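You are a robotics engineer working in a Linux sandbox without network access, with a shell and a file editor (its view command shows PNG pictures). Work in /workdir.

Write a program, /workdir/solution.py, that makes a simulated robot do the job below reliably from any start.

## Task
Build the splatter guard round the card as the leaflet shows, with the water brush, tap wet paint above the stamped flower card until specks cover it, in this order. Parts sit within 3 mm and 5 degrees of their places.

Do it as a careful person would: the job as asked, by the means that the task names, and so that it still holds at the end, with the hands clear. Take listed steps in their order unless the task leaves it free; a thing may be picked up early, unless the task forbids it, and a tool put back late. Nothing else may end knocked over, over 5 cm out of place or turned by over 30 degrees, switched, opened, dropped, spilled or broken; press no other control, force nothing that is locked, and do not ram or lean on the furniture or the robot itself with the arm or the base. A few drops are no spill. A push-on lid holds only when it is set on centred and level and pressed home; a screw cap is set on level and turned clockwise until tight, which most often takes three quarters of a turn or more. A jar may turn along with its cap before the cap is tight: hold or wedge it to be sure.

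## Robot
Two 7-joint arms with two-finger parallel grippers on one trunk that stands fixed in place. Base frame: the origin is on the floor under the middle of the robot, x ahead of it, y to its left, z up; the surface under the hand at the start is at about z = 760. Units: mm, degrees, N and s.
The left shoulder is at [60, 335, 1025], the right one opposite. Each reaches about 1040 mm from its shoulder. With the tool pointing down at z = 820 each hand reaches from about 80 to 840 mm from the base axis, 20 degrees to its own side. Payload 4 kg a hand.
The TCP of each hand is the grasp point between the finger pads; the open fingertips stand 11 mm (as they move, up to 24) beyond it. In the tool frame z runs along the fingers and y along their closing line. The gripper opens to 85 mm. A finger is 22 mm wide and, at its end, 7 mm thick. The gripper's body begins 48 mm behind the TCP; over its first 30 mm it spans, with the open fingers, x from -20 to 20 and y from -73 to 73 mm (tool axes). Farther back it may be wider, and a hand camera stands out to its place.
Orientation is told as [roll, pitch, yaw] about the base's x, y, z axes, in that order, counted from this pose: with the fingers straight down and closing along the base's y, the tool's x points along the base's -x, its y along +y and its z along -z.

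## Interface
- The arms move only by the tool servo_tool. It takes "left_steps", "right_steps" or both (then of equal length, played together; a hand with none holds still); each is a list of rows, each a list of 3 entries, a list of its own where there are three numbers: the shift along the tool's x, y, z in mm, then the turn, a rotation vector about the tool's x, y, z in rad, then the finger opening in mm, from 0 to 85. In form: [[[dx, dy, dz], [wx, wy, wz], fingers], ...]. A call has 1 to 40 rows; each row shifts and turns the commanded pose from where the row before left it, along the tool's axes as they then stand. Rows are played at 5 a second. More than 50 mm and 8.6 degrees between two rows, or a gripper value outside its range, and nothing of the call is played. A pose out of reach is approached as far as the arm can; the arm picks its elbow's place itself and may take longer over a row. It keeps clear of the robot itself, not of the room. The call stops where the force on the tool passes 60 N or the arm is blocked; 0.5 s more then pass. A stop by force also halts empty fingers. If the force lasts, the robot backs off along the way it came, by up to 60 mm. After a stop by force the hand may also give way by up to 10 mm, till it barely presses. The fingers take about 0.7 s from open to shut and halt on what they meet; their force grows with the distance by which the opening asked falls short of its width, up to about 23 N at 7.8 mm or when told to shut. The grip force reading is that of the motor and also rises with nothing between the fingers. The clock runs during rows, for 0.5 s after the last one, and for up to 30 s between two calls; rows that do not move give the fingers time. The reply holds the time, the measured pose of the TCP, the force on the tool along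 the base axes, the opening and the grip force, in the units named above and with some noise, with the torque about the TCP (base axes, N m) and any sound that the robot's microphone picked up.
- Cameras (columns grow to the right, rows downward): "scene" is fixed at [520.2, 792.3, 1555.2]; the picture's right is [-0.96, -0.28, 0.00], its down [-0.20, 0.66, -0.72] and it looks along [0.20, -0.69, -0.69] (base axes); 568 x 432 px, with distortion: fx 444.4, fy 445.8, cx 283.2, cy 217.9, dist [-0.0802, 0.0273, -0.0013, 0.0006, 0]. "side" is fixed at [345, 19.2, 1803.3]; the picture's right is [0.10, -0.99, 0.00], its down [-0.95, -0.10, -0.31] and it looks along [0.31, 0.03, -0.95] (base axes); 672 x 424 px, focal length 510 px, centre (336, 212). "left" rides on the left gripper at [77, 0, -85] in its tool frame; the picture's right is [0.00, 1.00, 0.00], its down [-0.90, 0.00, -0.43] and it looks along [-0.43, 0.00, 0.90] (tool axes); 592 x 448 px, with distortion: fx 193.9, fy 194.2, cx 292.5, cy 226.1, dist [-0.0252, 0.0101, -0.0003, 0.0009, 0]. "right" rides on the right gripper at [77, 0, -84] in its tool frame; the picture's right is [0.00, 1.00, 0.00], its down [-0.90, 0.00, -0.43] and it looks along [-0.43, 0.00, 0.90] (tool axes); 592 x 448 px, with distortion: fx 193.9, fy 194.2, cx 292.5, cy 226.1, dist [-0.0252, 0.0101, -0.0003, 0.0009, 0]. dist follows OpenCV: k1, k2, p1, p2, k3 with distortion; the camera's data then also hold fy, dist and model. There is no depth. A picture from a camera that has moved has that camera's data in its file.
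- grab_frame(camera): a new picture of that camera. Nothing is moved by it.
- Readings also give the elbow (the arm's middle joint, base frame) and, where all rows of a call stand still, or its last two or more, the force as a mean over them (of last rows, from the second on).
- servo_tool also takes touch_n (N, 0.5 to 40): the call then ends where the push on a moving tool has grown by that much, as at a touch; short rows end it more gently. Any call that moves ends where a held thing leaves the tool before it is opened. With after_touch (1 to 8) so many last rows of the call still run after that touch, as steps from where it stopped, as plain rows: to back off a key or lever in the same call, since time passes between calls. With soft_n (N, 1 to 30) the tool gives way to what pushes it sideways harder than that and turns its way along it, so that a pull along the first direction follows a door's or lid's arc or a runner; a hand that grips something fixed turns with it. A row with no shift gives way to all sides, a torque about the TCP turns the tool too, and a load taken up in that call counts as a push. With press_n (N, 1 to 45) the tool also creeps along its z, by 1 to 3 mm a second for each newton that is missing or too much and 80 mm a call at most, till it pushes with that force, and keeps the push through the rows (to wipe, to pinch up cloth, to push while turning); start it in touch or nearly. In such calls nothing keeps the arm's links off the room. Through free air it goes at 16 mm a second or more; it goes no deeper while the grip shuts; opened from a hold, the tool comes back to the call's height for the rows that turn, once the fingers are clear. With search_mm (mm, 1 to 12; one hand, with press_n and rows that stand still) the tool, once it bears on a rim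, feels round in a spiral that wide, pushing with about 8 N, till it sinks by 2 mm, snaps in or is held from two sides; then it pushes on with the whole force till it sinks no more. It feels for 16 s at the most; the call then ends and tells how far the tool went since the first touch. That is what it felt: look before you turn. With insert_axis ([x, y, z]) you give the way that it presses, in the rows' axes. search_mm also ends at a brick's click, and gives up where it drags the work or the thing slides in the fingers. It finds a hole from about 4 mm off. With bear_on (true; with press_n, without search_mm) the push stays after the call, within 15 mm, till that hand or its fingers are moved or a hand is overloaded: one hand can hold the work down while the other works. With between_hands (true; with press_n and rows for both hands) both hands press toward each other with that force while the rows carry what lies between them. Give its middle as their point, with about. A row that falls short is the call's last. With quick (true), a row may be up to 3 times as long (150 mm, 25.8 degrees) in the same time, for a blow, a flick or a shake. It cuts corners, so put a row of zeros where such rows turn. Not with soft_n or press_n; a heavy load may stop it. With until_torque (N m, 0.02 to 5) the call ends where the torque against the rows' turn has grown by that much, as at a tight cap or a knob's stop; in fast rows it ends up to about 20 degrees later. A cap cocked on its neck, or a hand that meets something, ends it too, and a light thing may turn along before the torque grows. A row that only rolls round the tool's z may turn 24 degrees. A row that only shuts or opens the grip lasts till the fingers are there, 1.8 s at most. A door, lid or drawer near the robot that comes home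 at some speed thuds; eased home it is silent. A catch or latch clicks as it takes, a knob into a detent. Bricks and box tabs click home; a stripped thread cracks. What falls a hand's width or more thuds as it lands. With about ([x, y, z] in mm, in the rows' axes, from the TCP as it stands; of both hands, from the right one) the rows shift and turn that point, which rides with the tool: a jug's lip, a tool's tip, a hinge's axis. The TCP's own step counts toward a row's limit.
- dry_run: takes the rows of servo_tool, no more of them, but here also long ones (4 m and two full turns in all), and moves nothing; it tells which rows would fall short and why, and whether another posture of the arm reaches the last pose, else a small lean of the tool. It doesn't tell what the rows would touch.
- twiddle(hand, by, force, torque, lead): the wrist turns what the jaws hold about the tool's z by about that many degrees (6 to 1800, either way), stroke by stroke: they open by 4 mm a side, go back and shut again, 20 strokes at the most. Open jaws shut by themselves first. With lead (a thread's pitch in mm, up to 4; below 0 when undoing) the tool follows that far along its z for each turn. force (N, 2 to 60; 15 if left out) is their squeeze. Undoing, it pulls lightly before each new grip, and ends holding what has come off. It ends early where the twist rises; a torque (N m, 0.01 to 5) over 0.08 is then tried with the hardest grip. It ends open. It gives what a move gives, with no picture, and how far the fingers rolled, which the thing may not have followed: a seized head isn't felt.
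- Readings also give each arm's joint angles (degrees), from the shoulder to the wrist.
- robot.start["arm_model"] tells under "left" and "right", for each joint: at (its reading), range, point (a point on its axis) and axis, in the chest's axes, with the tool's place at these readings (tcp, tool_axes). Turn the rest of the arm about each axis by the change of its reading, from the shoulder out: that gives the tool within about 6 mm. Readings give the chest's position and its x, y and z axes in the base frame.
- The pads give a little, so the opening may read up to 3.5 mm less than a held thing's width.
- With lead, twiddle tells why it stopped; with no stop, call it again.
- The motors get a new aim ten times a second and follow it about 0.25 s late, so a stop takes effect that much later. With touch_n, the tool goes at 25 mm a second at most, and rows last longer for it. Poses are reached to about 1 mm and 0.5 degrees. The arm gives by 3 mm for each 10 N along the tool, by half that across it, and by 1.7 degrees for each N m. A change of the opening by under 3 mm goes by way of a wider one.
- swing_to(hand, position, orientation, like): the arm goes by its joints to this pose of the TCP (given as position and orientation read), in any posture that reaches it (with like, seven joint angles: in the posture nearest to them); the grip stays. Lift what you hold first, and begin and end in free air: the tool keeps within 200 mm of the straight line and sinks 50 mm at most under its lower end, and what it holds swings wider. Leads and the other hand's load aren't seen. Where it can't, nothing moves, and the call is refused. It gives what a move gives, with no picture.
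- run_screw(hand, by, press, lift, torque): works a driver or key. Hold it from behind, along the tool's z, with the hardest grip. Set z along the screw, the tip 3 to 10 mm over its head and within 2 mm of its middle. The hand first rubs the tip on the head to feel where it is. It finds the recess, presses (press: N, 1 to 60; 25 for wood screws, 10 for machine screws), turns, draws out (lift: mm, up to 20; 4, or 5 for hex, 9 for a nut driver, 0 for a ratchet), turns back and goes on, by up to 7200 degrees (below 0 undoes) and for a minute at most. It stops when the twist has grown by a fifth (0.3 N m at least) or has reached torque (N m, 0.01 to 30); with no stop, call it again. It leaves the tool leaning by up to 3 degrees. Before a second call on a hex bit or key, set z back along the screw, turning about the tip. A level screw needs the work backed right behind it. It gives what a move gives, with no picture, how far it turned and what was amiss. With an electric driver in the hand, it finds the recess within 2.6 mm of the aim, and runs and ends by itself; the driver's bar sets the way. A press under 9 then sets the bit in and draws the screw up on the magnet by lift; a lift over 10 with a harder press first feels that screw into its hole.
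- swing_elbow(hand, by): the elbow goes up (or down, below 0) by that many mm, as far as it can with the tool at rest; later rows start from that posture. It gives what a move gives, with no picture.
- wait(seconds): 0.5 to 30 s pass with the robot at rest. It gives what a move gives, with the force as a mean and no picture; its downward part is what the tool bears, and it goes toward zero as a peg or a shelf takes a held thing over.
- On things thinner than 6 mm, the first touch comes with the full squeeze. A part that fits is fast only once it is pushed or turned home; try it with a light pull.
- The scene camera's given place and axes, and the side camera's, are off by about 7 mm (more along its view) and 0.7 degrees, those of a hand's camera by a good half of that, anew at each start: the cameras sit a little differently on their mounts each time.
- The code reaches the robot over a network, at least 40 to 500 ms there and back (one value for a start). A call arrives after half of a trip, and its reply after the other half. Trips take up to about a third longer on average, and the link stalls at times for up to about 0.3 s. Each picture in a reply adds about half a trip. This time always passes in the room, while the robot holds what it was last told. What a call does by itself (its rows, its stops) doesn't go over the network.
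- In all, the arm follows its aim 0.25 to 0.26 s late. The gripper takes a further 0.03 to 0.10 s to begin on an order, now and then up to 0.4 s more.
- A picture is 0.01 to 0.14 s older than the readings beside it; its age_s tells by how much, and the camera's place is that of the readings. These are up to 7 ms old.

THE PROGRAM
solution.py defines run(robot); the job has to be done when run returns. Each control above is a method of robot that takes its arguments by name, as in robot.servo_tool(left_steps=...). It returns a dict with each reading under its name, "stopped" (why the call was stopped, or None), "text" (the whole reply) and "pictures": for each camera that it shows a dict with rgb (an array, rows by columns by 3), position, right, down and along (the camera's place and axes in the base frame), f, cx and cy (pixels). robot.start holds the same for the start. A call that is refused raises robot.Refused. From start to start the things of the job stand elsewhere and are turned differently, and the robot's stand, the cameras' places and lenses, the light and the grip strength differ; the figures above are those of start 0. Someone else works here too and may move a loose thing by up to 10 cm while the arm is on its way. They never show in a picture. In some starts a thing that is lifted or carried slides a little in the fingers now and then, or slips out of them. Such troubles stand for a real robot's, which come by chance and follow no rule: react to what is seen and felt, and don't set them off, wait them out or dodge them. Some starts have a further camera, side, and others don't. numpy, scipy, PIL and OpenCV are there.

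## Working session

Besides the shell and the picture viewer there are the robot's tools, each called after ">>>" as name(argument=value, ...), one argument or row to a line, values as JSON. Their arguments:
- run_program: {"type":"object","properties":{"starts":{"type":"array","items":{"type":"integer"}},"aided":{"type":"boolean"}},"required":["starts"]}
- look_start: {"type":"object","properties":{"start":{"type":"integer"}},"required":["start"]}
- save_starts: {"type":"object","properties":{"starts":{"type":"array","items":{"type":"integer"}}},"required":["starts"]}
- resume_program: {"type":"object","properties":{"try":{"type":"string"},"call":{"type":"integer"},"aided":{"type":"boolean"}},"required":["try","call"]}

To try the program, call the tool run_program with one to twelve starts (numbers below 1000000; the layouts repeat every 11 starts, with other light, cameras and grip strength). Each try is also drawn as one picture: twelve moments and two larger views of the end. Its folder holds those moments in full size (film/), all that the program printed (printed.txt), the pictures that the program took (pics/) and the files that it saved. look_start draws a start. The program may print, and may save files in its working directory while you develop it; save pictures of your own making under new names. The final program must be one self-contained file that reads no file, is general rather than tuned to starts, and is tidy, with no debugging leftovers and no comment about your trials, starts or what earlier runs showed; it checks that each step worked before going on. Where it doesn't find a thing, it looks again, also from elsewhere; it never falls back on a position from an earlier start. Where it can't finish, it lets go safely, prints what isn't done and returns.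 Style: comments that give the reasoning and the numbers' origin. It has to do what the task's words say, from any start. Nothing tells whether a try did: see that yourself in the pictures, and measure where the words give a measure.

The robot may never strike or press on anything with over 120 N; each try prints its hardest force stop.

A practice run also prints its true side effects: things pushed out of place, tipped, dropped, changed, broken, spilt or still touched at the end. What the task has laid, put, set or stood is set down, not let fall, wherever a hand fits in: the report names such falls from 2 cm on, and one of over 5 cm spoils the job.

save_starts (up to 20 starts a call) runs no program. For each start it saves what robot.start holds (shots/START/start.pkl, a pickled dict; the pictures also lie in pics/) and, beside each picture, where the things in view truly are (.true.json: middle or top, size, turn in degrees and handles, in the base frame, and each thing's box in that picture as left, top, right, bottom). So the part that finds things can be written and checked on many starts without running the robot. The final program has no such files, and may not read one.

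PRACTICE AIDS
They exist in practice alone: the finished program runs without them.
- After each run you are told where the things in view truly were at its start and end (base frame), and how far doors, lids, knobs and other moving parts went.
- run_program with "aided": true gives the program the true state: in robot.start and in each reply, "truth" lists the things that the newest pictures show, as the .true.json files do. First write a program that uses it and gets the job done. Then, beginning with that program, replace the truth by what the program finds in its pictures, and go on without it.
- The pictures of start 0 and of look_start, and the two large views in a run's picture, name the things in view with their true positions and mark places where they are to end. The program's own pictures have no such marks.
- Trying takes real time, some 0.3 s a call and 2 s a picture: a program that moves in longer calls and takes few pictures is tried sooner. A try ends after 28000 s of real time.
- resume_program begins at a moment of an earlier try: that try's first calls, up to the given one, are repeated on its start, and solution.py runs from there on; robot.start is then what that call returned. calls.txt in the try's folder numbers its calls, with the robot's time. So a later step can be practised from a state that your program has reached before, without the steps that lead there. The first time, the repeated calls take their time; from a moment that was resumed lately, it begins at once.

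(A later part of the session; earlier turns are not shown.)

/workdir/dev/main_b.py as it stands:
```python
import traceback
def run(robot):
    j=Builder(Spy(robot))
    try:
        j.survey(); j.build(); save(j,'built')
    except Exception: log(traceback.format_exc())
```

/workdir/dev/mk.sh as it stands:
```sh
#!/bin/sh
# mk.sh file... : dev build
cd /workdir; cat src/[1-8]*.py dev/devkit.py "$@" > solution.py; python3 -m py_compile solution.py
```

```bash
cd /workdir; cat src/70_survey.py src/75_build.py
```

```text
# ---------------------------------------------------------------- finding the things

# Tool poses for calibration, as unlike as the wrist allows: twist, tilt, heading of the tilt, place.
VIEWS = [(150, 0, 0, (0, 0, 230)), (100, 30, 0, (-40, -30, 160)), (70, 30, 90, (0, -40, 220)), (20, 35, 90, (0, -60, 140)),
         (0, 35, -90, (0, 80, 190)), (-50, 30, -30, (-20, 40, 130)), (-90, 25, 0, (30, -20, 200))]
# The share of its edges that must be seen. Plain outlines need more, as the mat's edge and grid are like them.
PROOF = collections.defaultdict(lambda: 0.62, {BOARD: 0.45, CARD: 0.8, BRUSH: 0.75})


def within_reach(hand, T):
    return min((shift(-back) @ T for back in range(0, 200, 20)), key=lambda U: max(strain(hand, U), 0.7))


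class Survey(Bench):
    """Finds the things, at the start and whenever one is lost."""

    def __init__(self, robot):
        super().__init__(robot)
        self.rail = self.card = self.palette = self.brush = None

    def spot_rail(self):
        """Roughly where the work is: from the hands as they stand, else from further places."""
        for ahead, aside in ((0, 0), (-60, 120), (60, -240)):
            if ahead:
                self.go_both({hand: [shift(ahead, aside) @ self.aim[hand], *REST] for hand in OTHER})
            pictures = [self.look(hand) for hand in OTHER]
            for picture in pictures:
                picture.eye.balance([picture])
            relief = Relief(pictures, (450, -450), (1050, 650), 4)
            for _, T in relief.candidates(RAIL, shift(z=MAT + 14), range(-45, 46, 3), 3):
                T, score = fit(RAIL, T, pictures, (6, 20, 2, 0.2, 0.2, 3), (16, 10, 5, 3, 2))
                if score > 0.15:
                    return level(*T[:2, 3], MAT + 14, heading(T[:3, 0]))
        raise Trouble("the rail is not to be seen")

    def calibration_round(self):
        """Both hands look at the table from seven sides; returns the pictures once the cameras are known."""
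        middles = {"left": apply(self.home, (-230, 80, -17)), "right": apply(self.home, (-230, -280, 3))}
        marks = {"left": apply(self.home, (-190, 80, 0)), "right": apply(self.home, (-190, -130, 0))}
        for aside in (0, 40):
            pictures = {hand: [] for hand in OTHER}
            for twist, tilt, toward, place in VIEWS:
                self.go_both({hand: [within_reach(hand, tool(middles[hand] + place + aside * Y, tilt, toward, side * twist)), *REST]
                              for hand, side in (("left", -1), ("right", 1))})
                for hand in OTHER:
                    pictures[hand].insert(0, self.look(hand))
            for hand in OTHER:
                self.eyes[hand].balance(pictures[hand])
            results = [calibrate(pictures[hand], marks[hand]) for hand in OTHER]
            log("cal", results)
            if all(count >= 30 and misfit < 0.7 for count, misfit in results):
                return pictures
        raise Trouble("the hand cameras could not be calibrated")

    def look_round(self, place):
        """Pictures of a place from four sides, by the nearer hand unless that one is full."""
        hand = "left" if place[1] > 0 else "right"
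        if self.load(hand) and abs(place[1]) < 250:
            hand = OTHER[hand]
        if abs(self.aim[OTHER[hand]][1, 3] - place[1]) < 450:
            self.park(OTHER[hand])
        target, pictures = np.array([*place[:2], TABLE + 25]), []
        toward = heading(target - SHOULDER[hand])
        middle = middle_twist(hand, tool(target))
        for twist in middle + np.array([135, 45, -45, -135]) * (1 if self.twist[hand] > middle else -1):
            views = [viewing(target, far, tilt, toward, twist) for far in (230, 280, 330) for tilt in (0, 15, 30, 45)]
            T = self.standpoint(hand, views, 85, 25)
            if T is not None:
                with contextlib.suppress(Trouble):
                    self.travel(hand, T, None if self.load(hand) else 85)
                    pictures.append(self.look(hand))
        return pictures

    def vacant(self, shape, T):
        """Whether no known thing fills that place."""
        inner = apply(T, 0.7 * shape.skin[::7] + 0.3 * shape.skin.mean(0))
        for thing in self.things:
            local, boxes = apply(inv(self.where(thing)), inner)[:, None], thing.shape.boxes
            if not thing.lost and ((local > boxes[:, 0]) & (local < boxes[:, 1])).all(2).any(1).mean() > 0.2:
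                return False
        return True

    def search(self, shape, relief, guesses=()):
        """The pose of one more thing of this shape, or None. The guesses are tried first."""
        def best(poses):
            freedom = (4, 4, 4, 6, 6, 6) if shape is POST else (4, 4, 3, 3, 3, 3) if shape in GRASPS else (4, 4, 0.3, 0.1, 0.1, 3)
            fits = [fit(shape, T, relief.pictures, freedom, (6, 4, 2, 1.5, 1), screens) for T in poses]
            return max([(score, T) for T, score in fits if self.vacant(shape, T)], key=first, default=(0, None))

        screens = self.screens()
        score, T = best(guesses)
        if score < PROOF[shape]:
            floors = (TABLE + 1, BOARD_TOP) if shape in GRASPS else (TABLE,) if shape in (BOARD, JAR) else (MAT,)
            likely = [[T for _, T in relief.candidates(shape, shift(z=floor) @ lying, yaws, 10) if self.vacant(shape, T)]
                      for lying, yaws in RESTS[shape] for floor in floors]
            score, T = best([T for poses in likely for T in poses[:2 if shape is POST else 4]])
        log("search", shape.name, score, "" if T is None else brief(T))
        if score < PROOF[shape]:
            return None
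        if shape is POST:       # its two ends differ only by the tenon and the pin
            T = max((T, T @ turn(X, 180)), key=lambda U: fit(POST_ENDS, U, relief.pictures, [0.3] * 6, (1.5, 1), screens)[1]
                    + 0.3 * (U[2, 2] > 0.95))
        return T

    def find(self, shape, near, relief=None, guesses=()):
        """Search the pictures at hand, then look afresh: at the place, then at others round it."""
        T = relief and self.search(shape, relief, guesses)
        for step in ((0, 0), (-140, 0), (0, -220), (0, 220), (-140, -220), (-140, 220)):
            if T is None:
                place = np.clip(near[:2] + step, (380, -600), (self.home[0, 3] - 80, 600))
                pictures = self.look_round(place)
                T = self.search(shape, Relief(pictures, place - 250, place + 250), guesses) if len(pictures) > 1 else None
        if T is None:
            raise Trouble(f"the {shape.name} is not to be found")
        return T

    def find_again(self, thing):
        if thing.lost:
            thing.T, thing.lost = self.find(thing.shape, thing.T[:3, 3], guesses=[thing.T]), False

    def survey(self):
        def found(shape, relief, guesses=()):
            middle = np.array([relief.xs.mean(), relief.ys.mean()])
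            return self.add(shape, self.find(shape, middle, relief, guesses))

        self.home = self.spot_rail()
        leaflet = self.add(LEAFLET, self.home @ BEHIND_RAIL)
        pictures = self.calibration_round()
        corner = self.home[:2, 3]
        mat = Relief(pictures["left"], corner + (-400, -270), corner + (60, 420))
        self.rail, self.card, self.palette, self.brush = (found(shape, mat) for shape in (RAIL, CARD, PALETTE, BRUSH))
        self.home = self.rail.T = level(*self.rail.T[:2, 3], MAT + 14, heading(self.rail.T[:3, 0]))
        leaflet.T = self.home @ BEHIND_RAIL
        beside = Relief(pictures["right"] + self.look_round(corner + (-200, -470)), corner + (-440, -760), corner + (100, -200))
        self.board = found(BOARD, beside)
        jar = self.search(JAR, beside)
        if jar is not None:
            self.add(JAR, jar)
        for shape in (LONG, LONG, SHORT, ROD, BRACE, POST, POST):
            found(shape, beside, [self.board.T @ slot @ turn(Z, a) for slot in RACK.get(shape, []) for a in (0, 180)])


# ---------------------------------------------------------------- building the guard

# For each place: the part, and how far above its seat it first meets the guard.
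STEPS = {"left post": (POST, 10), "right post": (POST, 10), "back": (SHORT, 60), "left side": (LONG, 59),
         "right side": (LONG, 59), "top": (BRACE, 13), "bar": (ROD, 18)}
# The joints take a part within about 1 mm, so misses are tried again on a 1 mm grid.
PECKS = [[(0, 0), (0, 0), (0, 1), (0, -1)], [(0, 0), (-1, 0), (1, 0), (-1, 1), (1, -1), (1, 1), (-1, -1)],
         [(0, 0), (2, 0), (-2, 0), (0, 2), (0, -2)]]


def error(name, T):
    """How far a part at T, in the rail's frame, is off its place: mm and degrees."""
    shape = STEPS[name][0]
    twins = {POST: [turn(Z, a) for a in range(0, 360, 90)], LONG: [FLAT]}.get(shape, FLIPS)
    distance, turned = min((apart(PLACES[name], T @ twin) for twin in twins), key=sum)
    return distance, 90 - abs(angle(T[:3, 0], Y) - 90) if shape is ROD else turned


class Builder(Survey):
    """The left hand sets the parts in; the right one hands them over and looks on from the side."""

    def __init__(self, robot):
        super().__init__(robot)
        self.placed = {}

    def seat_of(self, name, *offset):
        return self.rail.T @ shift(*offset) @ PLACES[name]

    def offset(self, name, thing):
        return apply(inv(self.rail.T), self.where(thing)[:3, 3]) - PLACES[name][:3, 3]

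    def watch(self):
        """Bring the right camera to the guard's right side."""
        target = apply(self.rail.T, (-70, -50, 50))
        views = [viewing(target, far, tilt, toward, toward) for far in (270, 330) for tilt in (70, 55) for toward in (70, 55, 40)]
        T = self.standpoint("right", views, 85, 30)
        if T is not None:
            self.travel("right", T, 85)

    def see_guard(self):
        """Pictures by both hands. The rail lies loose, so its pose is brought up to date by each."""
        pictures = [self.look(hand) for hand in OTHER]
        firm = {name: thing for name, thing in self.placed.items() if thing.shape not in (LONG, ROD)}
        frame = [(RAIL, np.eye(4))] + [(thing.shape, PLACES[name]) for name, thing in firm.items()]
        screens = self.screens(self.rail, *firm.values())
        T, score = fit(frame, self.rail.T, pictures[:1], (2, 2, 0.05, 0.02, 0.02, 1), (3, 1.5, 1), screens)
        log("  guard", as_nudge(inv(self.rail.T) @ T), score)
        if score < 0.35:
            raise Trouble("the guard is not as it was")
        for thing in self.placed.values():
            thing.T = T @ inv(self.rail.T) @ thing.T
        self.rail.T = T
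        # Between them the two cameras are off by up to 1 mm; let the right one agree about the guard.
        seen, score = fit(frame, T, pictures[1:], (1, 1, 1, 0.05, 0.05, 0.05), (3, 1.5, 1), screens)
        log("  right sees", as_nudge(inv(T) @ seen)[:3], score)
        if score > 0.35:
            pictures[1].stated = T @ inv(seen) @ pictures[1].stated
        return pictures

    def enter(self, name, thing):
        """Peck lightly at the joint until the part sinks in: 6 N sideways would slide the whole mat."""
        depth = STEPS[name][1]
        # A side panel passes the rail with no play, so it goes down 2.5 farther out.
        out = 2.5 if thing.shape is LONG else 0
        for pecks in PECKS:
            self.inspect(thing, self.see_guard())
            for x, y in pecks:
                hover = self.seat_of(name, x - out, y, depth + 3) @ inv(thing.T)
                above = self.offset(name, thing)[2] - depth - 3
                if above > 5:       # the first way down, which leads the back panel between the pins
                    hover = shift(z=above * (thing.shape is SHORT)) @ hover
                self.move("left", hover, HOLD, step=6)
                self.touch("left", (0, 0, depth - 7 - self.offset(name, thing)[2]), 4 if out else 6)
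                self.check_holds()
                log("  peck", x, y, self.offset(name, thing) - [0, 0, depth])
                if self.offset(name, thing)[2] < depth - 3.5:
                    return
            self.move("left", shift(z=5) @ self.aim["left"], *REST)
        raise Trouble(f"the {thing.shape.name} does not go in")

    def lower(self, name, thing, height):
        self.touch("left", (0, 0, height - self.offset(name, thing)[2]), 5, 12)
        self.check_holds()
        log("  down", self.offset(name, thing))
        if self.offset(name, thing)[2] > max(height, 0) + 3:
            raise Trouble(f"the {thing.shape.name} sticks")

    def line_up(self, name, thing, aim):
        """Nothing guides a side panel or the rod lengthwise, so correct its place just above its seat."""
        self.inspect(thing, self.see_guard())
        for _ in range(8):
            self.move("left", self.seat_of(name, *aim) @ inv(thing.T), *REST, step=3)
            log("  lined up", self.offset(name, thing))
            if (np.abs(self.offset(name, thing) - aim) < (0.8, 0.6, 1.0)).all():
                break

    def let_down_back(self, thing):
        """The lower finger is in the back panel's way: open, carry it down on that fingertip, and slide out."""
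        T, rail = self.aim["left"], self.rail.T
        tip = (0, -42.5 * np.sign(T[2, 1]), fingertip(85))
        dipped = rail @ turn(Y, 20) @ inv(rail) @ T
        way = [shift(*(apply(rail, (x, 0, z)) - apply(dipped, tip))) @ dipped for x, z in ((6, 12), (-15, 12), (-60, 40))]
        thing.T, thing.hand = self.seat_of("back"), None
        self.move("left", 68, 76, T @ shift(z=4), 85, HOLD, step=4)
        self.move("left", way[0], HOLD, step=6, swing=3)
        self.move("left", way[1], step=5)
        self.move("left", way[2], *REST)

    def sits(self, name, thing, pictures):
        """Whether the pictures show the part in its place, with a margin on the task's 3 mm and 5 degrees."""
        T, score = fit(thing.shape, self.seat_of(name), pictures, (2, 2, 1, 1, 1, 2), (4, 2, 1.5, 1), self.screens(thing))
        distance, turned = error(name, inv(self.rail.T) @ T)
        log("  sits", name, as_nudge(inv(self.seat_of(name)) @ T), score, "TRUE", true_error(self, name))
        good = score > 0.35 and distance < 2.3 and turned < 4
        thing.T, thing.lost = T, not good
        return good

    def set_in(self, name):
        shape, depth = STEPS[name]
        spare = [thing for thing in self.things if thing.shape is shape and thing not in self.placed.values()]
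        thing = max(spare, key=lambda t: (bool(t.hand), -t.failures, t.T[1, 3]))
        thing.failures += 1
        # The hand holds the back panel by its top and bottom edges, and so stops 32 above its seat.
        stop = 32 if shape is SHORT else 0
        goal, points = self.seat_of(name, 0, 0, stop), self.obstacles("left", thing, other_hand=False)
        self.fetch(thing, lambda g: self.fitness("left", goal @ g.plain, g, points, depth + 20 - stop) if g.final else np.inf)
        self.travel("left", self.seat_of(name, 0, 0, depth + 18) @ inv(thing.T))
        self.watch()
        self.enter(name, thing)
        if shape is SHORT:
            self.lower(name, thing, stop)
            self.let_down_back(thing)
        elif shape in (LONG, ROD):
            self.lower(name, thing, 4)
            self.line_up(name, thing, (-0.3, 0, 0.8))
            self.release("left")
        else:
            self.lower(name, thing, -3)
            self.release("left")
        if not self.sits(name, thing, self.see_guard()):
            raise Trouble(f"the {shape.name} does not sit right")
        self.placed[name] = thing

    def build(self):
        for name in STEPS:
            if name not in self.placed:
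                log("=====", name); save(self, name.replace(" ", "_"))
                self.set_in(name)
```

```bash
cd /workdir; cat src/20_camera.py src/30_shape.py
```

```text
# ---------------------------------------------------------------- the hand's shape

TABLE = 760.0        # height of the table, as the task gives it
MAT = TABLE + 3      # top of the cutting mat
SHOULDER = {"left": np.array([60.0, 332.0, 1025.0]), "right": np.array([60.0, -332.0, 1025.0])}
WRIST = 310.0        # from the TCP back to the wrist's middle (arm model)
CAMERA = pose((76.8, 0, -85), np.array([[0, 1, 0], [-0.902, 0, -0.4317], [-0.4317, 0, 0.902]]).T)


def fingertip(opening):
    """How far the fingertips stand beyond the TCP: they swing on an arc from 11 to 24."""
    return float(np.interp(opening, [0, 28, 45, 59, 72, 85], [24.3, 23.5, 21.8, 19.3, 15.8, 11.0]))


@functools.lru_cache(maxsize=None)
def hand_boxes(opening, slices=1):
    """Boxes (low corner, high corner) in the tool frame that enclose the hand.

    Pads and body follow the task's figures, the links and the rest the hand's
    outline in the other hand's camera. More slices follow the links more closely.
    """
    g, t = opening / 2, fingertip(opening)
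    crank = np.radians(39 - 0.54 * opening)
    knuckle = np.array([30.6 + 31.7 * np.cos(crank), -83.5 + 31.7 * np.sin(crank)])
    side = [((-11, g, t - 38), (11, g + 7, t)), ((-8, g + 7, t - 40), (8, g + 12.5, t - 7))]
    for a, b, half in (((g + 7.5, t - 44.5), (g + 25.5, t - 51), 13.5), ((g + 25.5, t - 51), knuckle, 13.5),
                       ((13.2, -77.5), (g + 7.5, t - 44.5), 19.5)):
        joints = np.linspace(a, b, slices + 1)
        side += [((-half, *(np.minimum(p, q) - 5.5)), (half, *(np.maximum(p, q) + 5.5))) for p, q in zip(joints, joints[1:])]
    boxes = side + [((x0, -y1, z0), (x1, -y0, z1)) for (x0, y0, z0), (x1, y1, z1) in side]
    return np.array(boxes + [((-20, -knuckle[0] - 5.5, -100), (20, knuckle[0] + 5.5, -63)),
                             ((-38, -38, -240), (38, 38, -80)),
                             ((-47, -47, -355), (47, 47, -240)),
                             ((-56, -16, -125), (-35, 16, -78)),
                             ((35, -48, -180), (86, 48, -128)),
                             ((60, -16, -120), (100, 16, -79))], float)


def finger_boxes(opening):
    """The part of the hand that its own camera sees."""
    return hand_boxes(opening, 4)[:-5]


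def ray_hits(origin, points, boxes, short=0.0):
    """Which lines of sight from origin to the points enter a box over `short` before they end."""
    d = points - origin
    length = np.linalg.norm(d, axis=-1)
    enter, leave = -np.inf, np.inf
    for k in range(3):
        rate = 1 / np.where(np.abs(d[:, k]) < 1e-9, 1e-9, d[:, k])
        a, b = np.outer(boxes[:, 0, k] - origin[k], rate), np.outer(boxes[:, 1, k] - origin[k], rate)
        enter, leave = np.maximum(enter, np.minimum(a, b)), np.minimum(leave, np.maximum(a, b))
    return ((enter < leave) & (leave > 0) & (enter * length < length - short)).any(0)


# ---------------------------------------------------------------- pictures

class Eye:
    """What has been learnt about one hand's camera in this run."""

    def __init__(self):
        self.mount = np.eye(4)      # from its stated place to its true one
        self.gain = np.ones(3, np.float32)      # undoes its colour cast
        self.hand_masks = {}

    def balance(self, pictures):
        """Table and mat are grey and fill most of these pictures, so their median is the cast."""
        logs = np.concatenate([np.log(p.rgb[::4, ::4].reshape(-1, 3) + 1) for p in pictures])
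        logs = logs[(logs.min(1) > np.log(70)) & (logs.max(1) < np.log(235))]
        tint = logs - logs.mean(1, keepdims=True)
        cast = np.median(tint, 0)
        cast = np.median(tint[np.linalg.norm(tint - cast, axis=1) < 0.1], 0)
        self.gain = np.exp(-cast).astype(np.float32)


def stated_camera(data):
    axes = np.column_stack([data["right"], data["down"], data["along"]])
    return pose(data["position"], Rotation.from_matrix(axes).as_matrix())


class Picture:
    def __init__(self, data, eye, opening, hands=(), stated=None):
        self.eye, self.opening = eye, opening
        self.hands = list(hands)        # (pose, boxes) of each hand at that moment: they hide things
        self.rgb = np.ascontiguousarray(data["rgb"], np.float32)
        self.maps = {}
        self.stated = stated_camera(data) if stated is None else stated
        self.focal = np.array([data["f"], data.get("fy", data["f"])])
        self.centre = np.array([data["cx"], data["cy"]]) - 0.5      # stated from the corner of pixel 0
        self.dist = np.asarray(data.get("dist", np.zeros(5)), float)

    @property
    def camera(self):
        return self.stated @ self.eye.mount

    @property
    def place(self):
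        return self.camera[:3, 3]

    def distort(self, x, y):
        k1, k2, p1, p2, k3 = self.dist
        r = np.minimum(x * x + y * y, 6.0)
        return np.stack([x * k + 2 * p1 * x * y + p2 * (r + 2 * x * x),
                         y * k + 2 * p2 * x * y + p1 * (r + 2 * y * y)], -1)

    def project(self, points, camera=None):
        p = apply(inv(self.camera if camera is None else camera), points)
        depth = np.maximum(p[..., 2], 1.0)
        x, y = np.clip(p[..., 0] / depth, -4, 4), np.clip(p[..., 1] / depth, -4, 4)
        return self.distort(x, y) * self.focal + self.centre

    def rays(self, pixels, camera=None):
        want = (np.asarray(pixels, float) - self.centre) / self.focal
        xy = want.copy()
        for _ in range(5):
            xy += want - self.distort(xy[..., 0], xy[..., 1])
        axes = (self.camera if camera is None else camera)[:3, :3]
        return unit(np.concatenate([xy, np.ones_like(xy[..., :1])], -1)) @ axes.T

    def map(self, name):
        """A derived image by its name in MAPS, made once."""
        if name not in self.maps:
            self.maps[name] = np.ascontiguousarray(MAPS[name](self), np.float32)
        return self.maps[name]

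    def hand_mask(self):
        """The pixels that the camera's own hand may cover."""
        key = round(self.opening / 2)
        if key not in self.eye.hand_masks:
            rows, cols = self.rgb.shape[:2]
            grid = np.stack(np.meshgrid(np.arange(0.5, cols, 2), np.arange(0.5, rows, 2)), -1)
            camera = CAMERA @ self.eye.mount
            far = camera[:3, 3] + 400 * self.rays(grid.reshape(-1, 2), camera)
            boxes = finger_boxes(self.opening) + np.array([[-2.5], [2.5]])
            mask = ray_hits(camera[:3, 3], far, boxes).reshape(grid.shape[:2]).astype(np.uint8)
            self.eye.hand_masks[key] = cv2.resize(mask, (cols, rows), interpolation=cv2.INTER_NEAREST) > 0
        return self.eye.hand_masks[key]

    def shows(self, pixels):
        """Which pixels lie in the picture and clear of the hand."""
        rows, cols = self.rgb.shape[:2]
        u, v = np.rint(pixels[..., 0]).astype(int), np.rint(pixels[..., 1]).astype(int)
        inside = (u > 1) & (v > 1) & (u < cols - 2) & (v < rows - 2)
        return inside & ~self.hand_mask()[np.clip(v, 0, rows - 1), np.clip(u, 0, cols - 1)]


def ramp(value, low, high):
    return np.clip((value - low) / (high - low), 0, 1)


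def hollow(image, width):
    """How far each pixel lies under its surroundings, for spots and lines narrower than `width` pixels."""
    return cv2.morphologyEx(image, cv2.MORPH_BLACKHAT, np.ones((width, width), np.uint8))


# Colours are told by log ratios, which shade and exposure hardly change.
# warm (red over blue): wood and board 0.5 to 0.9, card 0.2, table 0, panels about -0.2.
# green (over the mean of red and blue): rail and knobs over 0.2, pink paint far below 0.
MAPS = {
    "balanced": lambda p: p.rgb * p.eye.gain,
    "log": lambda p: np.log(cv2.GaussianBlur(p.map("balanced"), (0, 0), 0.7) + 6),
    "light": lambda p: p.map("log").mean(2),
    "warm": lambda p: p.map("log") @ np.float32([1, 0, -1]),
    "green": lambda p: p.map("log") @ np.float32([-0.5, 1, -0.5]),
    "channels": lambda p: cv2.GaussianBlur(p.map("balanced"), (0, 0), 0.5) @ np.float32(
        [[0.3, 0.9, -0.6], [0.5, 0, 1.2], [0.2, -0.9, -0.6]]),
    "wood": lambda p: ramp(p.map("warm") + 0.2 * ramp(p.rgb[..., 0], 235, 250), 0.25, 0.45)     # glare clips the red
    * ramp(p.map("green"), 0.3, 0.2) * ramp(p.map("green"), -0.15, -0.05),
    "teal": lambda p: ramp(p.map("green") - 0.5 * p.map("warm"), 0.2, 0.33) * ramp(p.map("green"), 0.08, 0.14),
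    "crimson": lambda p: ramp(p.map("green"), -0.05, -0.15),
    "dark": lambda p: ramp(hollow(p.map("light"), 19), 0.2, 0.55),
    "fair": lambda p: (1 - p.map("dark")) * ramp(hollow(-p.map("light"), 19), -0.3, 0.25),
    "any": lambda p: np.ones(p.rgb.shape[:2]),
}


def sample(image, pixels, how=cv2.INTER_LINEAR):
    """The image's values at any array of pixel places."""
    flat = np.asarray(pixels, np.float32).reshape(-1, 2)
    padded = np.zeros((len(flat) // 1024 + 1, 1024, 2), np.float32)     # remap takes maps under 32767 a side
    padded.reshape(-1, 2)[:len(flat)] = flat
    out = cv2.remap(image, padded, None, how, borderMode=cv2.BORDER_REPLICATE)
    return out.reshape(-1, *image.shape[2:])[:len(flat)].reshape(*np.shape(pixels)[:-1], *image.shape[2:])


def plane_grid(xs, ys, z):
    return np.stack(np.meshgrid(xs, ys, [z], indexing="ij"), -1)[:, :, 0]


def meet(origins, rays, weights):
    """The points nearest to bundles of rays; the arrays run over views, then points."""
    across = (np.eye(3) - rays[..., :, None] * rays[..., None, :]) * weights[..., None, None]
    pull = (across @ origins[:, None, :, None]).sum(0)
    return np.linalg.solve(across.sum(0) + 1e-9 * np.eye(3), pull)[..., 0]


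# ---------------------------------------------------------------- camera calibration
# A hand camera sits some 4 mm off its stated place, and the joints of the
# guard have under 1 mm of play. The mount is found by asking that marks on the
# table, seen from several sides, stay in one place.

def track_marks(pictures, marks, reach, unique):
    """Match a level patch round each mark from the first picture into the others."""
    half = 12 if unique else 8
    patch = plane_grid(np.arange(-half, half + 1), np.arange(-half, half + 1), 0)
    span = np.arange(-half - reach, half + reach + 1)
    window = plane_grid(span, span, 0)
    pixels = np.zeros((len(pictures), len(marks), 2))
    seen = np.zeros(pixels.shape[:2], bool)
    pixels[0], seen[0] = pictures[0].project(marks), True
    templates = sample(pictures[0].rgb.mean(2), pictures[0].project(marks[:, None, None] + patch), cv2.INTER_CUBIC)
    for k, picture in enumerate(pictures[1:], 1):
        at = picture.project(marks[:, None, None] + window)
        windows = sample(picture.rgb.mean(2), at, cv2.INTER_CUBIC)
        clear = picture.shows(at[:, reach:-reach:4, reach:-reach:4]).all((1, 2))
        offsets = np.zeros_like(marks)
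        for i in np.flatnonzero(clear):
            c = cv2.matchTemplate(windows[i], templates[i], cv2.TM_CCOEFF_NORMED)
            a, b = np.unravel_index(c.argmax(), c.shape)
            if c[a, b] < 0.8 or not (0 < a < 2 * reach and 0 < b < 2 * reach):
                continue
            if unique:      # the mat's grid repeats, so a wide search needs a peak that stands alone
                rest = c.copy()
                rest[max(a - 4, 0):a + 5, max(b - 4, 0):b + 5] = -1
                if 1 - rest.max() < 1.5 * (1 - c[a, b]) + 0.03:
                    continue
            n = c[a - 1:a + 2, b - 1:b + 2].astype(float)
            mixed = (n[0, 0] + n[2, 2] - n[0, 2] - n[2, 0]) / 4
            bend = -np.array([[n[0, 1] - 2 * n[1, 1] + n[2, 1], mixed], [mixed, n[1, 0] - 2 * n[1, 1] + n[1, 2]]])
            if np.linalg.eigvalsh(bend)[0] > 0.012:
                step = np.linalg.solve(bend, [(n[2, 1] - n[0, 1]) / 2, (n[1, 2] - n[1, 0]) / 2])
                offsets[i, :2], seen[k, i] = np.array([a, b]) - reach + step, True
        pixels[k] = picture.project(marks + offsets)
    keep = seen.sum(0) >= 3
    return pixels[:, keep], seen[:, keep]


def calibrate(pictures, middle):
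    """Set the camera's mount; returns the number of marks that agree and their misfit in pixels."""
    eye = pictures[0].eye
    span = np.arange(-220, 221)
    grid = plane_grid(middle[0] + span, middle[1] + span, MAT)
    at = pictures[0].project(grid)
    views = sum(p.shows(p.project(grid[::4, ::4])).astype(np.uint8) for p in pictures)
    usable = pictures[0].shows(at) & (cv2.resize(views, grid.shape[1::-1]) >= 3)
    usable = cv2.erode(usable.astype(np.uint8), np.ones((21, 21), np.uint8))
    plan = cv2.GaussianBlur(np.sqrt(sample(pictures[0].rgb.mean(2), at)), (0, 0), 1.2)
    corners = cv2.goodFeaturesToTrack(plan, 400, 0.002, 9, mask=usable, blockSize=7)
    if corners is None:
        return 0, np.inf
    corners = corners[:, 0].astype(int)
    marks = grid[corners[:, 1], corners[:, 0]]

    def misfit(v):
        cameras = [p.stated @ nudge(v) for p in pictures]
        rays = np.array([r @ c[:3, :3].T for r, c in zip(own_rays, cameras)])
        points = meet(np.array([c[:3, 3] for c in cameras]), rays, seen.astype(float))
        return (np.array([p.project(points, c) for p, c in zip(pictures, cameras)]) - pixels) * seen[..., None], points[:, 2]

    def residuals(v):       # most marks lie on the mat, which steadies the scale
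        off, heights = misfit(v)
        return np.r_[off[seen].ravel(), 0.1 * (heights - MAT), scale * v / spread]

    v = np.zeros(6)
    spread = np.array([3, 3, 7, 0.3, 0.3, 0.3])      # the stated size of the mount's error
    for reach, unique, scale in ((24, True, 1.0), (4, False, 0.3), (2, False, 0.2)):
        eye.mount = nudge(v)
        pixels, seen = track_marks(pictures, marks, reach, unique)
        if seen.shape[1] < 4:
            return 0, np.inf
        own_rays = [p.rays(q, np.eye(4)) for p, q in zip(pictures, pixels)]
        for loss in ("soft_l1", "cauchy"):
            v = optimize.least_squares(residuals, v, loss=loss, f_scale=scale, x_scale=spread, max_nfev=25).x
    eye.mount = nudge(v)
    eye.hand_masks.clear()
    worst = np.linalg.norm(misfit(v)[0], axis=2).max(0)
    return int((worst < 0.7).sum()), float(np.median(worst))

# ---------------------------------------------------------------- shapes and their fit to pictures

PLAIN, OUTLINE, DARK = range(3)     # an edge shows anyhow; only as an outline; as the lip of a dark gap


class Shape:
    """A thing as solid boxes (for clearance and hiding) and points along its edges (for fitting)."""

    def __init__(self, name, colour, spacing):
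        self.name, self.colour, self.spacing = name, colour, spacing
        self.boxes = np.zeros((0, 2, 3))
        self.cores = np.zeros((0, 2, 3))        # boxes that lie wholly inside it
        self.edges = np.zeros((0, 13))          # point, direction, normals of the two faces, kind
        self.spots = []                         # (colour, points) that tell it from things of like outline

    def skin(self):
        return skin(self.boxes)

    def line(self, a, b, face, other, kind=PLAIN):
        """For a DARK edge, `face` is the lit face and `other` looks into the gap."""
        a, b = np.array(a, float), np.array(b, float)
        n = max(2, int(np.linalg.norm(b - a) / self.spacing + 0.43))
        rows = [np.r_[a + f * (b - a), unit(b - a), face, other, kind] for f in (np.arange(n) + 0.7) / (n + 0.4)]
        self.edges = np.vstack([self.edges, rows])
        return self

    def spot(self, colour, *points):
        self.spots.append((colour, np.array(points, float)))
        return self

    def solid(self, low, high, inset=(0.05, 0.05, 0.05)):
        low, high = np.minimum(low, high), np.maximum(low, high)
        self.boxes = np.concatenate([self.boxes, [[low, high]]])
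        self.cores = np.concatenate([self.cores, [[low + inset, high - inset]]])
        return self

    def prism(self, corners, z0, z1, axes=np.eye(3), kind=PLAIN):
        """The edges of a counter-clockwise polygon drawn out along the third of `axes`."""
        u, v, w = np.array(axes, float)
        ring = [x * u + y * v for x, y in corners]
        normals = [unit(np.cross(b - a, np.cross(u, v))) for a, b in zip(ring, ring[1:] + ring[:1])]
        for i, (a, b) in enumerate(zip(ring, ring[1:] + ring[:1])):
            self.line(a + z1 * w, b + z1 * w, w, normals[i], kind)
            self.line(a + z0 * w, b + z0 * w, -w, normals[i], kind)
            if np.cross(normals[i - 1], normals[i]) @ np.cross(u, v) > 0 and z1 - z0 > 2:
                self.line(a + z0 * w, a + z1 * w, normals[i - 1], normals[i], kind)
        return self

    def block(self, low, high):
        (x0, y0, z0), (x1, y1, z1) = low, high
        return self.solid(low, high).prism([(x0, y0), (x1, y0), (x1, y1), (x0, y1)], z0, z1)

    def rim(self, centre, axis, radius, of="end", n=12):
        """The round edge of an end, of a hole, or of a collar where a barrel turns dark."""
        axis = np.array(axis, float)
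        u = np.roll(axis, 1)
        for a in np.arange(n) * 2 * np.pi / n:
            out = np.cos(a) * u + np.sin(a) * np.cross(axis, u)
            faces = {"end": (*axis, *out, PLAIN), "hole": (*axis, *-out, DARK), "collar": (*out, *axis, DARK)}[of]
            self.edges = np.vstack([self.edges, np.r_[centre + radius * out, np.cross(axis, out), faces]])
        return self

    def barrel(self, axis, start, end, radius, end_radius=None):
        """A round part on one of the shape's own axes."""
        end_radius = radius if end_radius is None else end_radius
        u, v = np.roll(axis, 1), np.roll(axis, 2)
        for a in np.arange(16) * np.pi / 8:
            left, out, right = (np.cos(b) * u + np.sin(b) * v for b in (a - np.pi / 16, a, a + np.pi / 16))
            self.line(start * axis + radius * out, end * axis + end_radius * out, left, right, OUTLINE)
        wide = max(radius, end_radius)
        inset = (wide - 0.68 * min(radius, end_radius)) * (u + v) + 0.05
        return self.solid(start * axis - wide * (u + v), end * axis + wide * (u + v), inset)

    def square_hole(self, x, y, z, half):
        for u in (X, Y, -X, -Y):
            middle, along = np.array([x, y, z]) + half * u, half * np.cross(Z, u)
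            self.line(middle - along, middle, Z, -u, DARK).line(middle, middle + along, Z, -u, DARK)
        return self


def skin(boxes, spacing=6.0):
    """Points all over the faces of some boxes."""
    points = []
    for low, high in boxes:
        lines = [np.linspace(a, b, int(np.ceil((b - a) / spacing)) + 1) for a, b in zip(low, high)]
        for k in range(3):
            face = [line[[0, -1]] if i == k else line for i, line in enumerate(lines)]
            points.append(np.stack(np.meshgrid(*face), -1).reshape(-1, 3))
    return np.unique(np.vstack(points).round(1), axis=0)


def edges_in_view(shape, T, picture, others=()):
    """The rows of shape.edges that the picture can show, and which of them are outline."""
    e = shape.edges
    origin = apply(inv(T), picture.place)
    toward = unit(origin - e[:, :3])
    first, second = (toward * e[:, 6:9]).sum(1), (toward * e[:, 9:12]).sum(1)
    outline = (first > 0) != (second > 0)
    # A crease beside a face seen almost edge-on melts into the outline next to it.
    crease = np.minimum(first, second) > 0.12
    keep = np.choose(e[:, 12].astype(int), [outline | crease, outline, first > 0.25])
    keep[keep] = ~ray_hits(origin, e[keep, :3], shape.cores, 0.3)
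    points = apply(T, e[:, :3])
    at = picture.project(points)
    keep &= (at > 3).all(1) & (at < np.array(picture.rgb.shape[1::-1]) - 4).all(1)
    for U, boxes in [*picture.hands, *others]:
        back = inv(U)
        keep[keep] = ~ray_hits(apply(back, picture.place), apply(back, points[keep]), boxes, 1.0)
    return e[keep], outline[keep] & (e[keep, 12] != DARK)


def find_edges(shape, T, picture, edges, outline, reach):
    """Search across each edge point, `reach` mm either way.

    Gives the offset found (pixels), its weight, and how the offset changes
    as the point moves (pixels per mm).
    """
    points = apply(T, edges[:, :3])
    at = picture.project(points)
    rates = np.stack([picture.project(points + d) - at for d in (X, Y, Z)], -1)
    dark = edges[:, 12] == DARK
    outward = (edges[:, 9:12] + edges[:, 6:9] * ~dark[:, None]) @ T[:3, :3].T
    along = np.einsum("nij,nj->ni", rates, edges[:, 3:6] @ T[:3, :3].T)
    across = unit(along)[:, ::-1] * [1, -1]
    across *= np.where(np.einsum("ni,nij,nj->n", across, rates, outward) < 0, -1, 1)[:, None]
    rate = np.einsum("ni,nij->nj", across, rates)
    scale = np.linalg.norm(rate, axis=1)
    wide = np.maximum(reach * scale, 1.5)
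    limit = np.ceil(min(wide.max(), 25)) + 2
    steps = np.arange(-limit, limit + 0.1, 0.5)
    line = at[:, None] + steps[:, None] * across[:, None]
    profile = sum(sample(picture.map("channels"), line + k * unit(along)[:, None], cv2.INTER_CUBIC) for k in (-1.2, 0, 1.2)) / 3
    slope = (profile[:, 2:] - profile[:, :-2]) / (profile[..., 0].mean(1)[:, None, None] + 25)
    strength = np.where(dark[:, None], np.maximum(-slope[..., 0], 0), np.linalg.norm(slope, axis=2))
    own = sample(picture.map(shape.colour), line)
    before, here, after = strength[:, 2:-4], strength[:, 3:-3], strength[:, 4:-2]
    inner, outer, steps = own[:, :-8], own[:, 8:], steps[4:-4]
    # An edge counts by its contrast, up to a point, and only with the thing's colour on its inner side.
    worth = ramp(here, 0.012, 0.05) * (0.6 + 0.4 * ramp(here, 0.05, 0.25)) * (here >= before) * (here > after) * inner
    choice = worth * (1 + outline[:, None] * (inner - outer)) * np.exp(-0.8 * (steps / wide[:, None]) ** 2)
    n, best = np.arange(len(at)), (choice * (np.abs(steps) <= wide[:, None])).argmax(1)
    a, b, c = before[n, best], here[n, best], after[n, best]
    offset = steps[best] + np.clip(0.25 * (c - a) / np.maximum(2 * b - a - c, 1e-9), -0.5, 0.5)
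    crowding = np.minimum(np.linalg.norm(along, axis=1) * shape.spacing / 2.5, 1)
    return offset, worth[n, best] * (np.abs(offset) <= wide + 0.5), rate, crowding


def fit(shape, T, pictures, freedom, reaches=(5, 3, 1.5, 1), others=(), axes=None):
    """Move the shape, or a rigid list of (shape, offset), from T onto its edges in the pictures.

    `freedom` holds how far T may be off: along three axes (mm) and about them
    (degrees); the base's axes unless others are given. Returns the pose and the
    share of the edge points in view that lie on an edge.
    """
    parts = shape if isinstance(shape, list) else [(shape, np.eye(4))]
    axes = np.eye(3) if axes is None else axes
    freedom = np.asarray(freedom, float)
    start, v = T, np.zeros(6)
    for reach in reaches:
        found = []
        for picture, (part, place) in itertools.product(pictures, parts):
            rest = [(T @ at, other.cores) for other, at in parts if at is not place]
            edges, outline = edges_in_view(part, T @ place, picture, [*others, *rest])
            if len(edges) > 5:
                offset, worth, rate, crowding = find_edges(part, T @ place, picture, edges, outline, reach)
                lever = np.radians(np.cross(apply(place, edges[:, :3]) @ T[:3, :3].T, rate))
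                found.append(np.column_stack([offset, worth, crowding, rate @ axes, lever @ axes]))
        if not found:
            return start, 0.0
        found = np.vstack(found)
        offset, worth, crowding, J = found[:, 0], found[:, 1], found[:, 2], found[:, 3:] * freedom
        wide = np.maximum(reach * np.linalg.norm(found[:, 3:6], axis=1), 1.5)
        step = np.zeros(6)
        for tight in (1.0, 0.6, 0.4, 0.3, 0.3):
            weight = 2 * worth * crowding / (1 + ((offset - J @ step) / (tight * wide)) ** 2) ** 2
            step = np.linalg.solve(J.T @ (J * weight[:, None]) + np.eye(6), J.T @ (weight * offset) - v)
        v += step
        move = nudge(np.r_[axes @ (v * freedom)[:3], axes @ (v * freedom)[3:]])
        T = pose(start[:3, 3] + move[:3, 3], move[:3, :3] @ start[:3, :3])
    on_edge = ramp(worth, 0.05, 0.4) * ramp(np.abs(offset - J @ step), 1.3, 0.7)
    return T, float(on_edge @ crowding / max(crowding.sum(), 12))
```

```bash
cd /workdir; cat src/40_parts.py src/45_rests.py; dev/mk.sh dev/main_b.py
```

```text
# ---------------------------------------------------------------- the things, as measured

BOARD_TOP = TABLE + 9
SPAN = 80.0              # from the rail's middle to each post


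def tenon_and_pin(s):
    return s.block((-4.9, -4.9, -40), (4.9, 4.9, -30)).barrel(Z, 30, 39, 4).barrel(Z, 39, 43, 4, 3).rim(43 * Z, Z, 3)


def post_shape():
    """28 square and 60 tall, a 3.6 groove down each side, a square tenon below, a pin on top."""
    s, half, lip = Shape("post", "wood", 4), 14, 1.8
    for u, v in ((X, Y), (Y, -X), (-X, -Y), (-Y, X)):
        s.solid(lip * (u + v) - 30 * Z, half * (u + v) + 29.4 * Z)
        s.line(half * (u + v) - 30 * Z, half * (u + v) + 28 * Z, u, v)
        for a, b in ((u, v), (v, u)):
            s.line(half * a + lip * b - 30 * Z, half * a + lip * b + 28 * Z, a, -b, DARK)
            for z, up, out, gap in ((-30, -Z, half, lip), (29.6, Z, 13.7, 2.2)):      # the top edges are chamfered
                s.line(out * a + gap * b + z * Z, out * (a + b) + z * Z, up, a)
                s.line(6 * a + gap * b + z * Z, half * a + gap * b + z * Z, up, -b, DARK)
    return tenon_and_pin(s.solid((-5, -5, -30), (5, 5, 30)))


def board_shape():
    """The parts board: two post holders, slotted blocks for three panels, two cradles for the rod."""
    s = Shape("board", "wood", 7).block((-115, -115, -9), (115, 115, 0))
    for side in (1, -1):
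        s.block((70 * side - 16, -34, 0), (70 * side + 16, -2, 12)).rim([70 * side, -18, 12], Z, 5.4, "hole")
        s.solid((60 * side - 4, -111, 0), (60 * side + 4, -90, 18), (1, 1, 5))
        for y in (100, 62, 24):
            s.solid((45 * side - 10, y - 9, 0), (45 * side + 10, y + 9, 14))
    return s


def long_panel_shape():
    """208 by 73; at +x a tongue that passes over the rail, near -x the notch for the rod."""
    outline = [(-104, -36.5), (96, -36.5), (96, -21.5), (104, -21.5), (104, 36.5),
               (-64.2, 36.5), (-64.2, 18), (-75.2, 18), (-75.2, 36.5), (-104, 36.5)]
    s = Shape("long panel", "any", 5).prism(outline, -1.5, 1.5, (X, Z, Y))
    return s.solid((-104, -1.5, -36.5), (96, 1.5, 18)).solid((-64, -1.5, -21.5), (104, 1.5, 36.5)).solid((-104, -1.5, 17), (-75, 1.5, 36.5))


def palette_shape():
    """170 by 80, in four columns of wells. The tops of its walls are brighter than anything beside them."""
    s = Shape("palette", "any", 5).solid((-85, -40, -15), (85, 40, 0))
    for side in (1, -1):
        s.line((-81, 40 * side, 0), (81, 40 * side, 0), Z, side * Y, DARK)
        for x in (85, 43.5, 2, -39.5):
            s.line((x * side, -36, 0), (x * side, 36, 0), Z, side * X, DARK)
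    return s.spot("crimson", (-33, 20, -11), (-35, 30, -10), (-10, 28, -10))


# The rail's frame is the guard's: on its top face, x away from the card, y along it.
RAIL = Shape("rail", "teal", 5).block((-14, -97, -14), (14, 97, 0)).square_hole(0, SPAN, 0, 5.1).square_hole(0, -SPAN, 0, 5.1)
POST = post_shape()
POST_ENDS = tenon_and_pin(Shape("post's ends", "wood", 2).solid((-14, -14, -29.9), (14, 14, 29.9)))
SHORT = Shape("short panel", "any", 4).block((-74.5, -1.5, -29.5), (74.5, 1.5, 29.5))
LONG = long_panel_shape()
BRACE = Shape("brace", "wood", 5).block((-97, -12, -5), (97, 12, 5))
for end, face in itertools.product((SPAN, -SPAN), (Z, -Z)):
    BRACE.rim(end * X + 5 * face, face, 4.25, "hole")
ROD = Shape("rod", "any", 5).barrel(X, -92, 92, 5).barrel(X, 92, 104, 9).barrel(X, -104, -92, 9)
for end in (X, -X):
    ROD.rim(103.5 * end, end, 8.5).rim(92 * end, -end, 8.5)
ROD.spot("teal", 98 * X, -98 * X)
BRUSH = Shape("brush", "any", 4).barrel(X, -52, 62, 6.5).barrel(X, 62, 80, 6.5, 5).barrel(X, 80, 95, 5, 2)
BRUSH.rim(52 * X, X, 6.5, "collar", 32).rim(-52 * X, -X, 6, n=24)
BRUSH.spot("dark", 58 * X, 70 * X, 80 * X, 88 * X).spot("fair", -45 * X, -15 * X, 15 * X, 40 * X)
BOARD = board_shape()
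CARD = Shape("card", "any", 6).block((-108, -44.5, -0.4), (108, 44.5, 0))
PALETTE = palette_shape()
JAR = Shape("jar", "any", 5).rim([0, 0, 82], Z, 29.6, n=36).solid((-35, -20, 0), (35, 20, 82)).solid((-20, -35, 0), (20, 35, 82)).solid((-29, -29, 0), (29, 29, 82))
# The leaflet stands just behind the rail and leans back by 17 degrees.
LEAFLET = Shape("leaflet", "any", 5).solid((0, -135, 0), (1, 295, 292))
BEHIND_RAIL = shift(23, 0, -14) @ turn(Y, 17)

# Where the leaflet has the parts, in the rail's frame.
PLACES = {
    "left post": shift(0, SPAN, 30),
    "right post": shift(0, -SPAN, 30),
    "back": level(0, 0, 29.5, 90),
    "left side": shift(-110.3, SPAN, 22.5),
    "right side": shift(-110.3, -SPAN, 22.5),
    "top": level(0, 0, 65, 90),
    "bar": level(-180, 0, 45.5, 90),
}



# How each thing can rest: its pose over the floor, and the yaws to try, close enough
# that its far ends are off by 3 mm at most.
def rest(height, turned, period, step):
    return shift(z=height) @ turned, np.arange(0, period, step)


FLAT = np.eye(4)
RESTS = {
    RAIL: [rest(14, turn(Z, -90), 180, 3)],
    CARD: [rest(0.4, turn(Z, -90), 180, 3)],
    PALETTE: [rest(15, FLAT, 360, 3)],
    BOARD: [rest(9, FLAT, 360, 2)],
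    JAR: [rest(0, FLAT, 1, 1)],
    BRUSH: [rest(6.5, FLAT, 360, 4)],
    ROD: [rest(9, FLAT, 180, 3)],
    BRACE: [rest(5, FLAT, 180, 3), rest(12, turn(X, 90), 180, 3)],
    SHORT: [rest(1.5, turn(X, 90), 180, 3)],
    LONG: [rest(1.5, turn(X, side), 360, 3) for side in (90, -90)],
    # A post stands on its tenon, lies on a face, or leans on something with either end up.
    POST: [rest(40, FLAT, 90, 10), rest(14, turn(Y, 90), 360, 10)]
          + [rest(height, turn(Y, tilt), 360, 10) for height, tilt in ((26, 68), (32, 55), (26, 112), (32, 125))],
}
# The board's slots and cradles, where a part is looked for first.
RACK = {LONG: [shift(4, 100, 36.5), shift(4, 62, 36.5)], SHORT: [shift(0, 24, 29.5)], ROD: [shift(0, -100.5, 17)]}
```

>>> run_program(
  starts=[17],
  aided=true,
)

```text
start 17: the program ran to its end; ended at 334 s after 145 calls; force stops 0; side effects: guard brace is still touched; picture: runs/053_start17/film.png
truly, at the start (base frame, mm): grooved post middle [547.0, -291.0, 801.0], turned -94.0 degrees; long guard panel middle [588.0, -38.0, 805.0], turned -1.0 degrees; grooved post middle [567.0, -150.0, 810.0], turned -134.0 degrees; long guard panel middle [587.0, -76.0, 805.0], turned -1.0 degrees; short guard panel middle [582.0, -114.0, 798.0], turned -1.0 degrees; wooden guard brace middle [580.0, -203.0, 774.0], turned -1.0 degrees; wooden tapping rod middle [580.0, -239.0, 786.0], turned -91.0 degrees; water brush middle [610.0, 66.0, 770.0], turned 90.0 degrees; stamped flower card middle [643.0, 228.0, 763.0], its own corners [[535.0, 272.0, 763.0], [536.0, 183.0, 763.0], [752.0, 185.0, 763.0], [751.0, 273.0, 763.0]], 100% lying open; water brush head middle [540.0, 66.0, 770.0], turned 90.0 degrees; sponge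 middle [745.0, -375.0, 776.0]; small project board middle [582.0, -138.0, 773.0], turned -91.0 degrees; paper towel middle [775.0, -230.0, 760.0], its own corners [[721.0, -169.0, 760.0], [710.0, -279.0, 760.0], [829.0, -291.0, 760.0], [840.0, -182.0, 760.0]], 100% lying open; water jug middle [890.0, -360.0, 832.0], turned -30.0 degrees; cutting mat middle [701.0, 300.0, 761.0], turned -90.0 degrees
truly, at the end (base frame, mm): grooved post middle [776.0, 149.0, 808.0], turned 1.0 degrees; long guard panel middle [664.0, 307.0, 799.0], turned 1.0 degrees; grooved post middle [774.0, 309.0, 808.0], turned -89.0 degrees; long guard panel middle [665.0, 147.0, 799.0], turned 1.0 degrees; short guard panel middle [774.0, 228.0, 806.0], turned 91.0 degrees; wooden guard brace middle [581.0, -203.0, 794.0], turned -1.0 degrees; wooden tapping rod middle [579.0, -238.0, 786.0], turned -91.0 degrees; water brush middle [610.0, 66.0, 770.0], turned 90.0 degrees; stamped flower card middle [643.0, 228.0, 763.0], its own corners [[535.0, 272.0, 763.0], [536.0, 183.0, 763.0], [752.0, 185.0, 763.0], [751.0, 273.0, 763.0]], 100% lying open; small project board middle [582.0, -138.0, 773.0], turned -91.0 degrees; paper towel middle [775.0, -230.0, 760.0], its own corners [[721.0, -169.0, 760.0], [710.0, -279.0, 760.0], [829.0, -291.0, 760.0], [840.0, -182.0, 760.0]], 100% lying open; rinse jar middle [800.0, -100.0, 801.0], turned -90.0 degrees; sponge middle [745.0, -375.0, 776.0]; water brush head middle [540.0, 66.0, 770.0], turned 90.0 degrees; porcelain palette middle [620.0, 485.0, 771.0], turned -55.0 degrees; water jug middle [890.0, -360.0, 832.0], turned -30.0 degrees
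truly, parts that move: water brush tuft turns from 0 (shut) to 65 (open) degrees: 0 at the start, 0 to 0 on the way, 0 at the end
```

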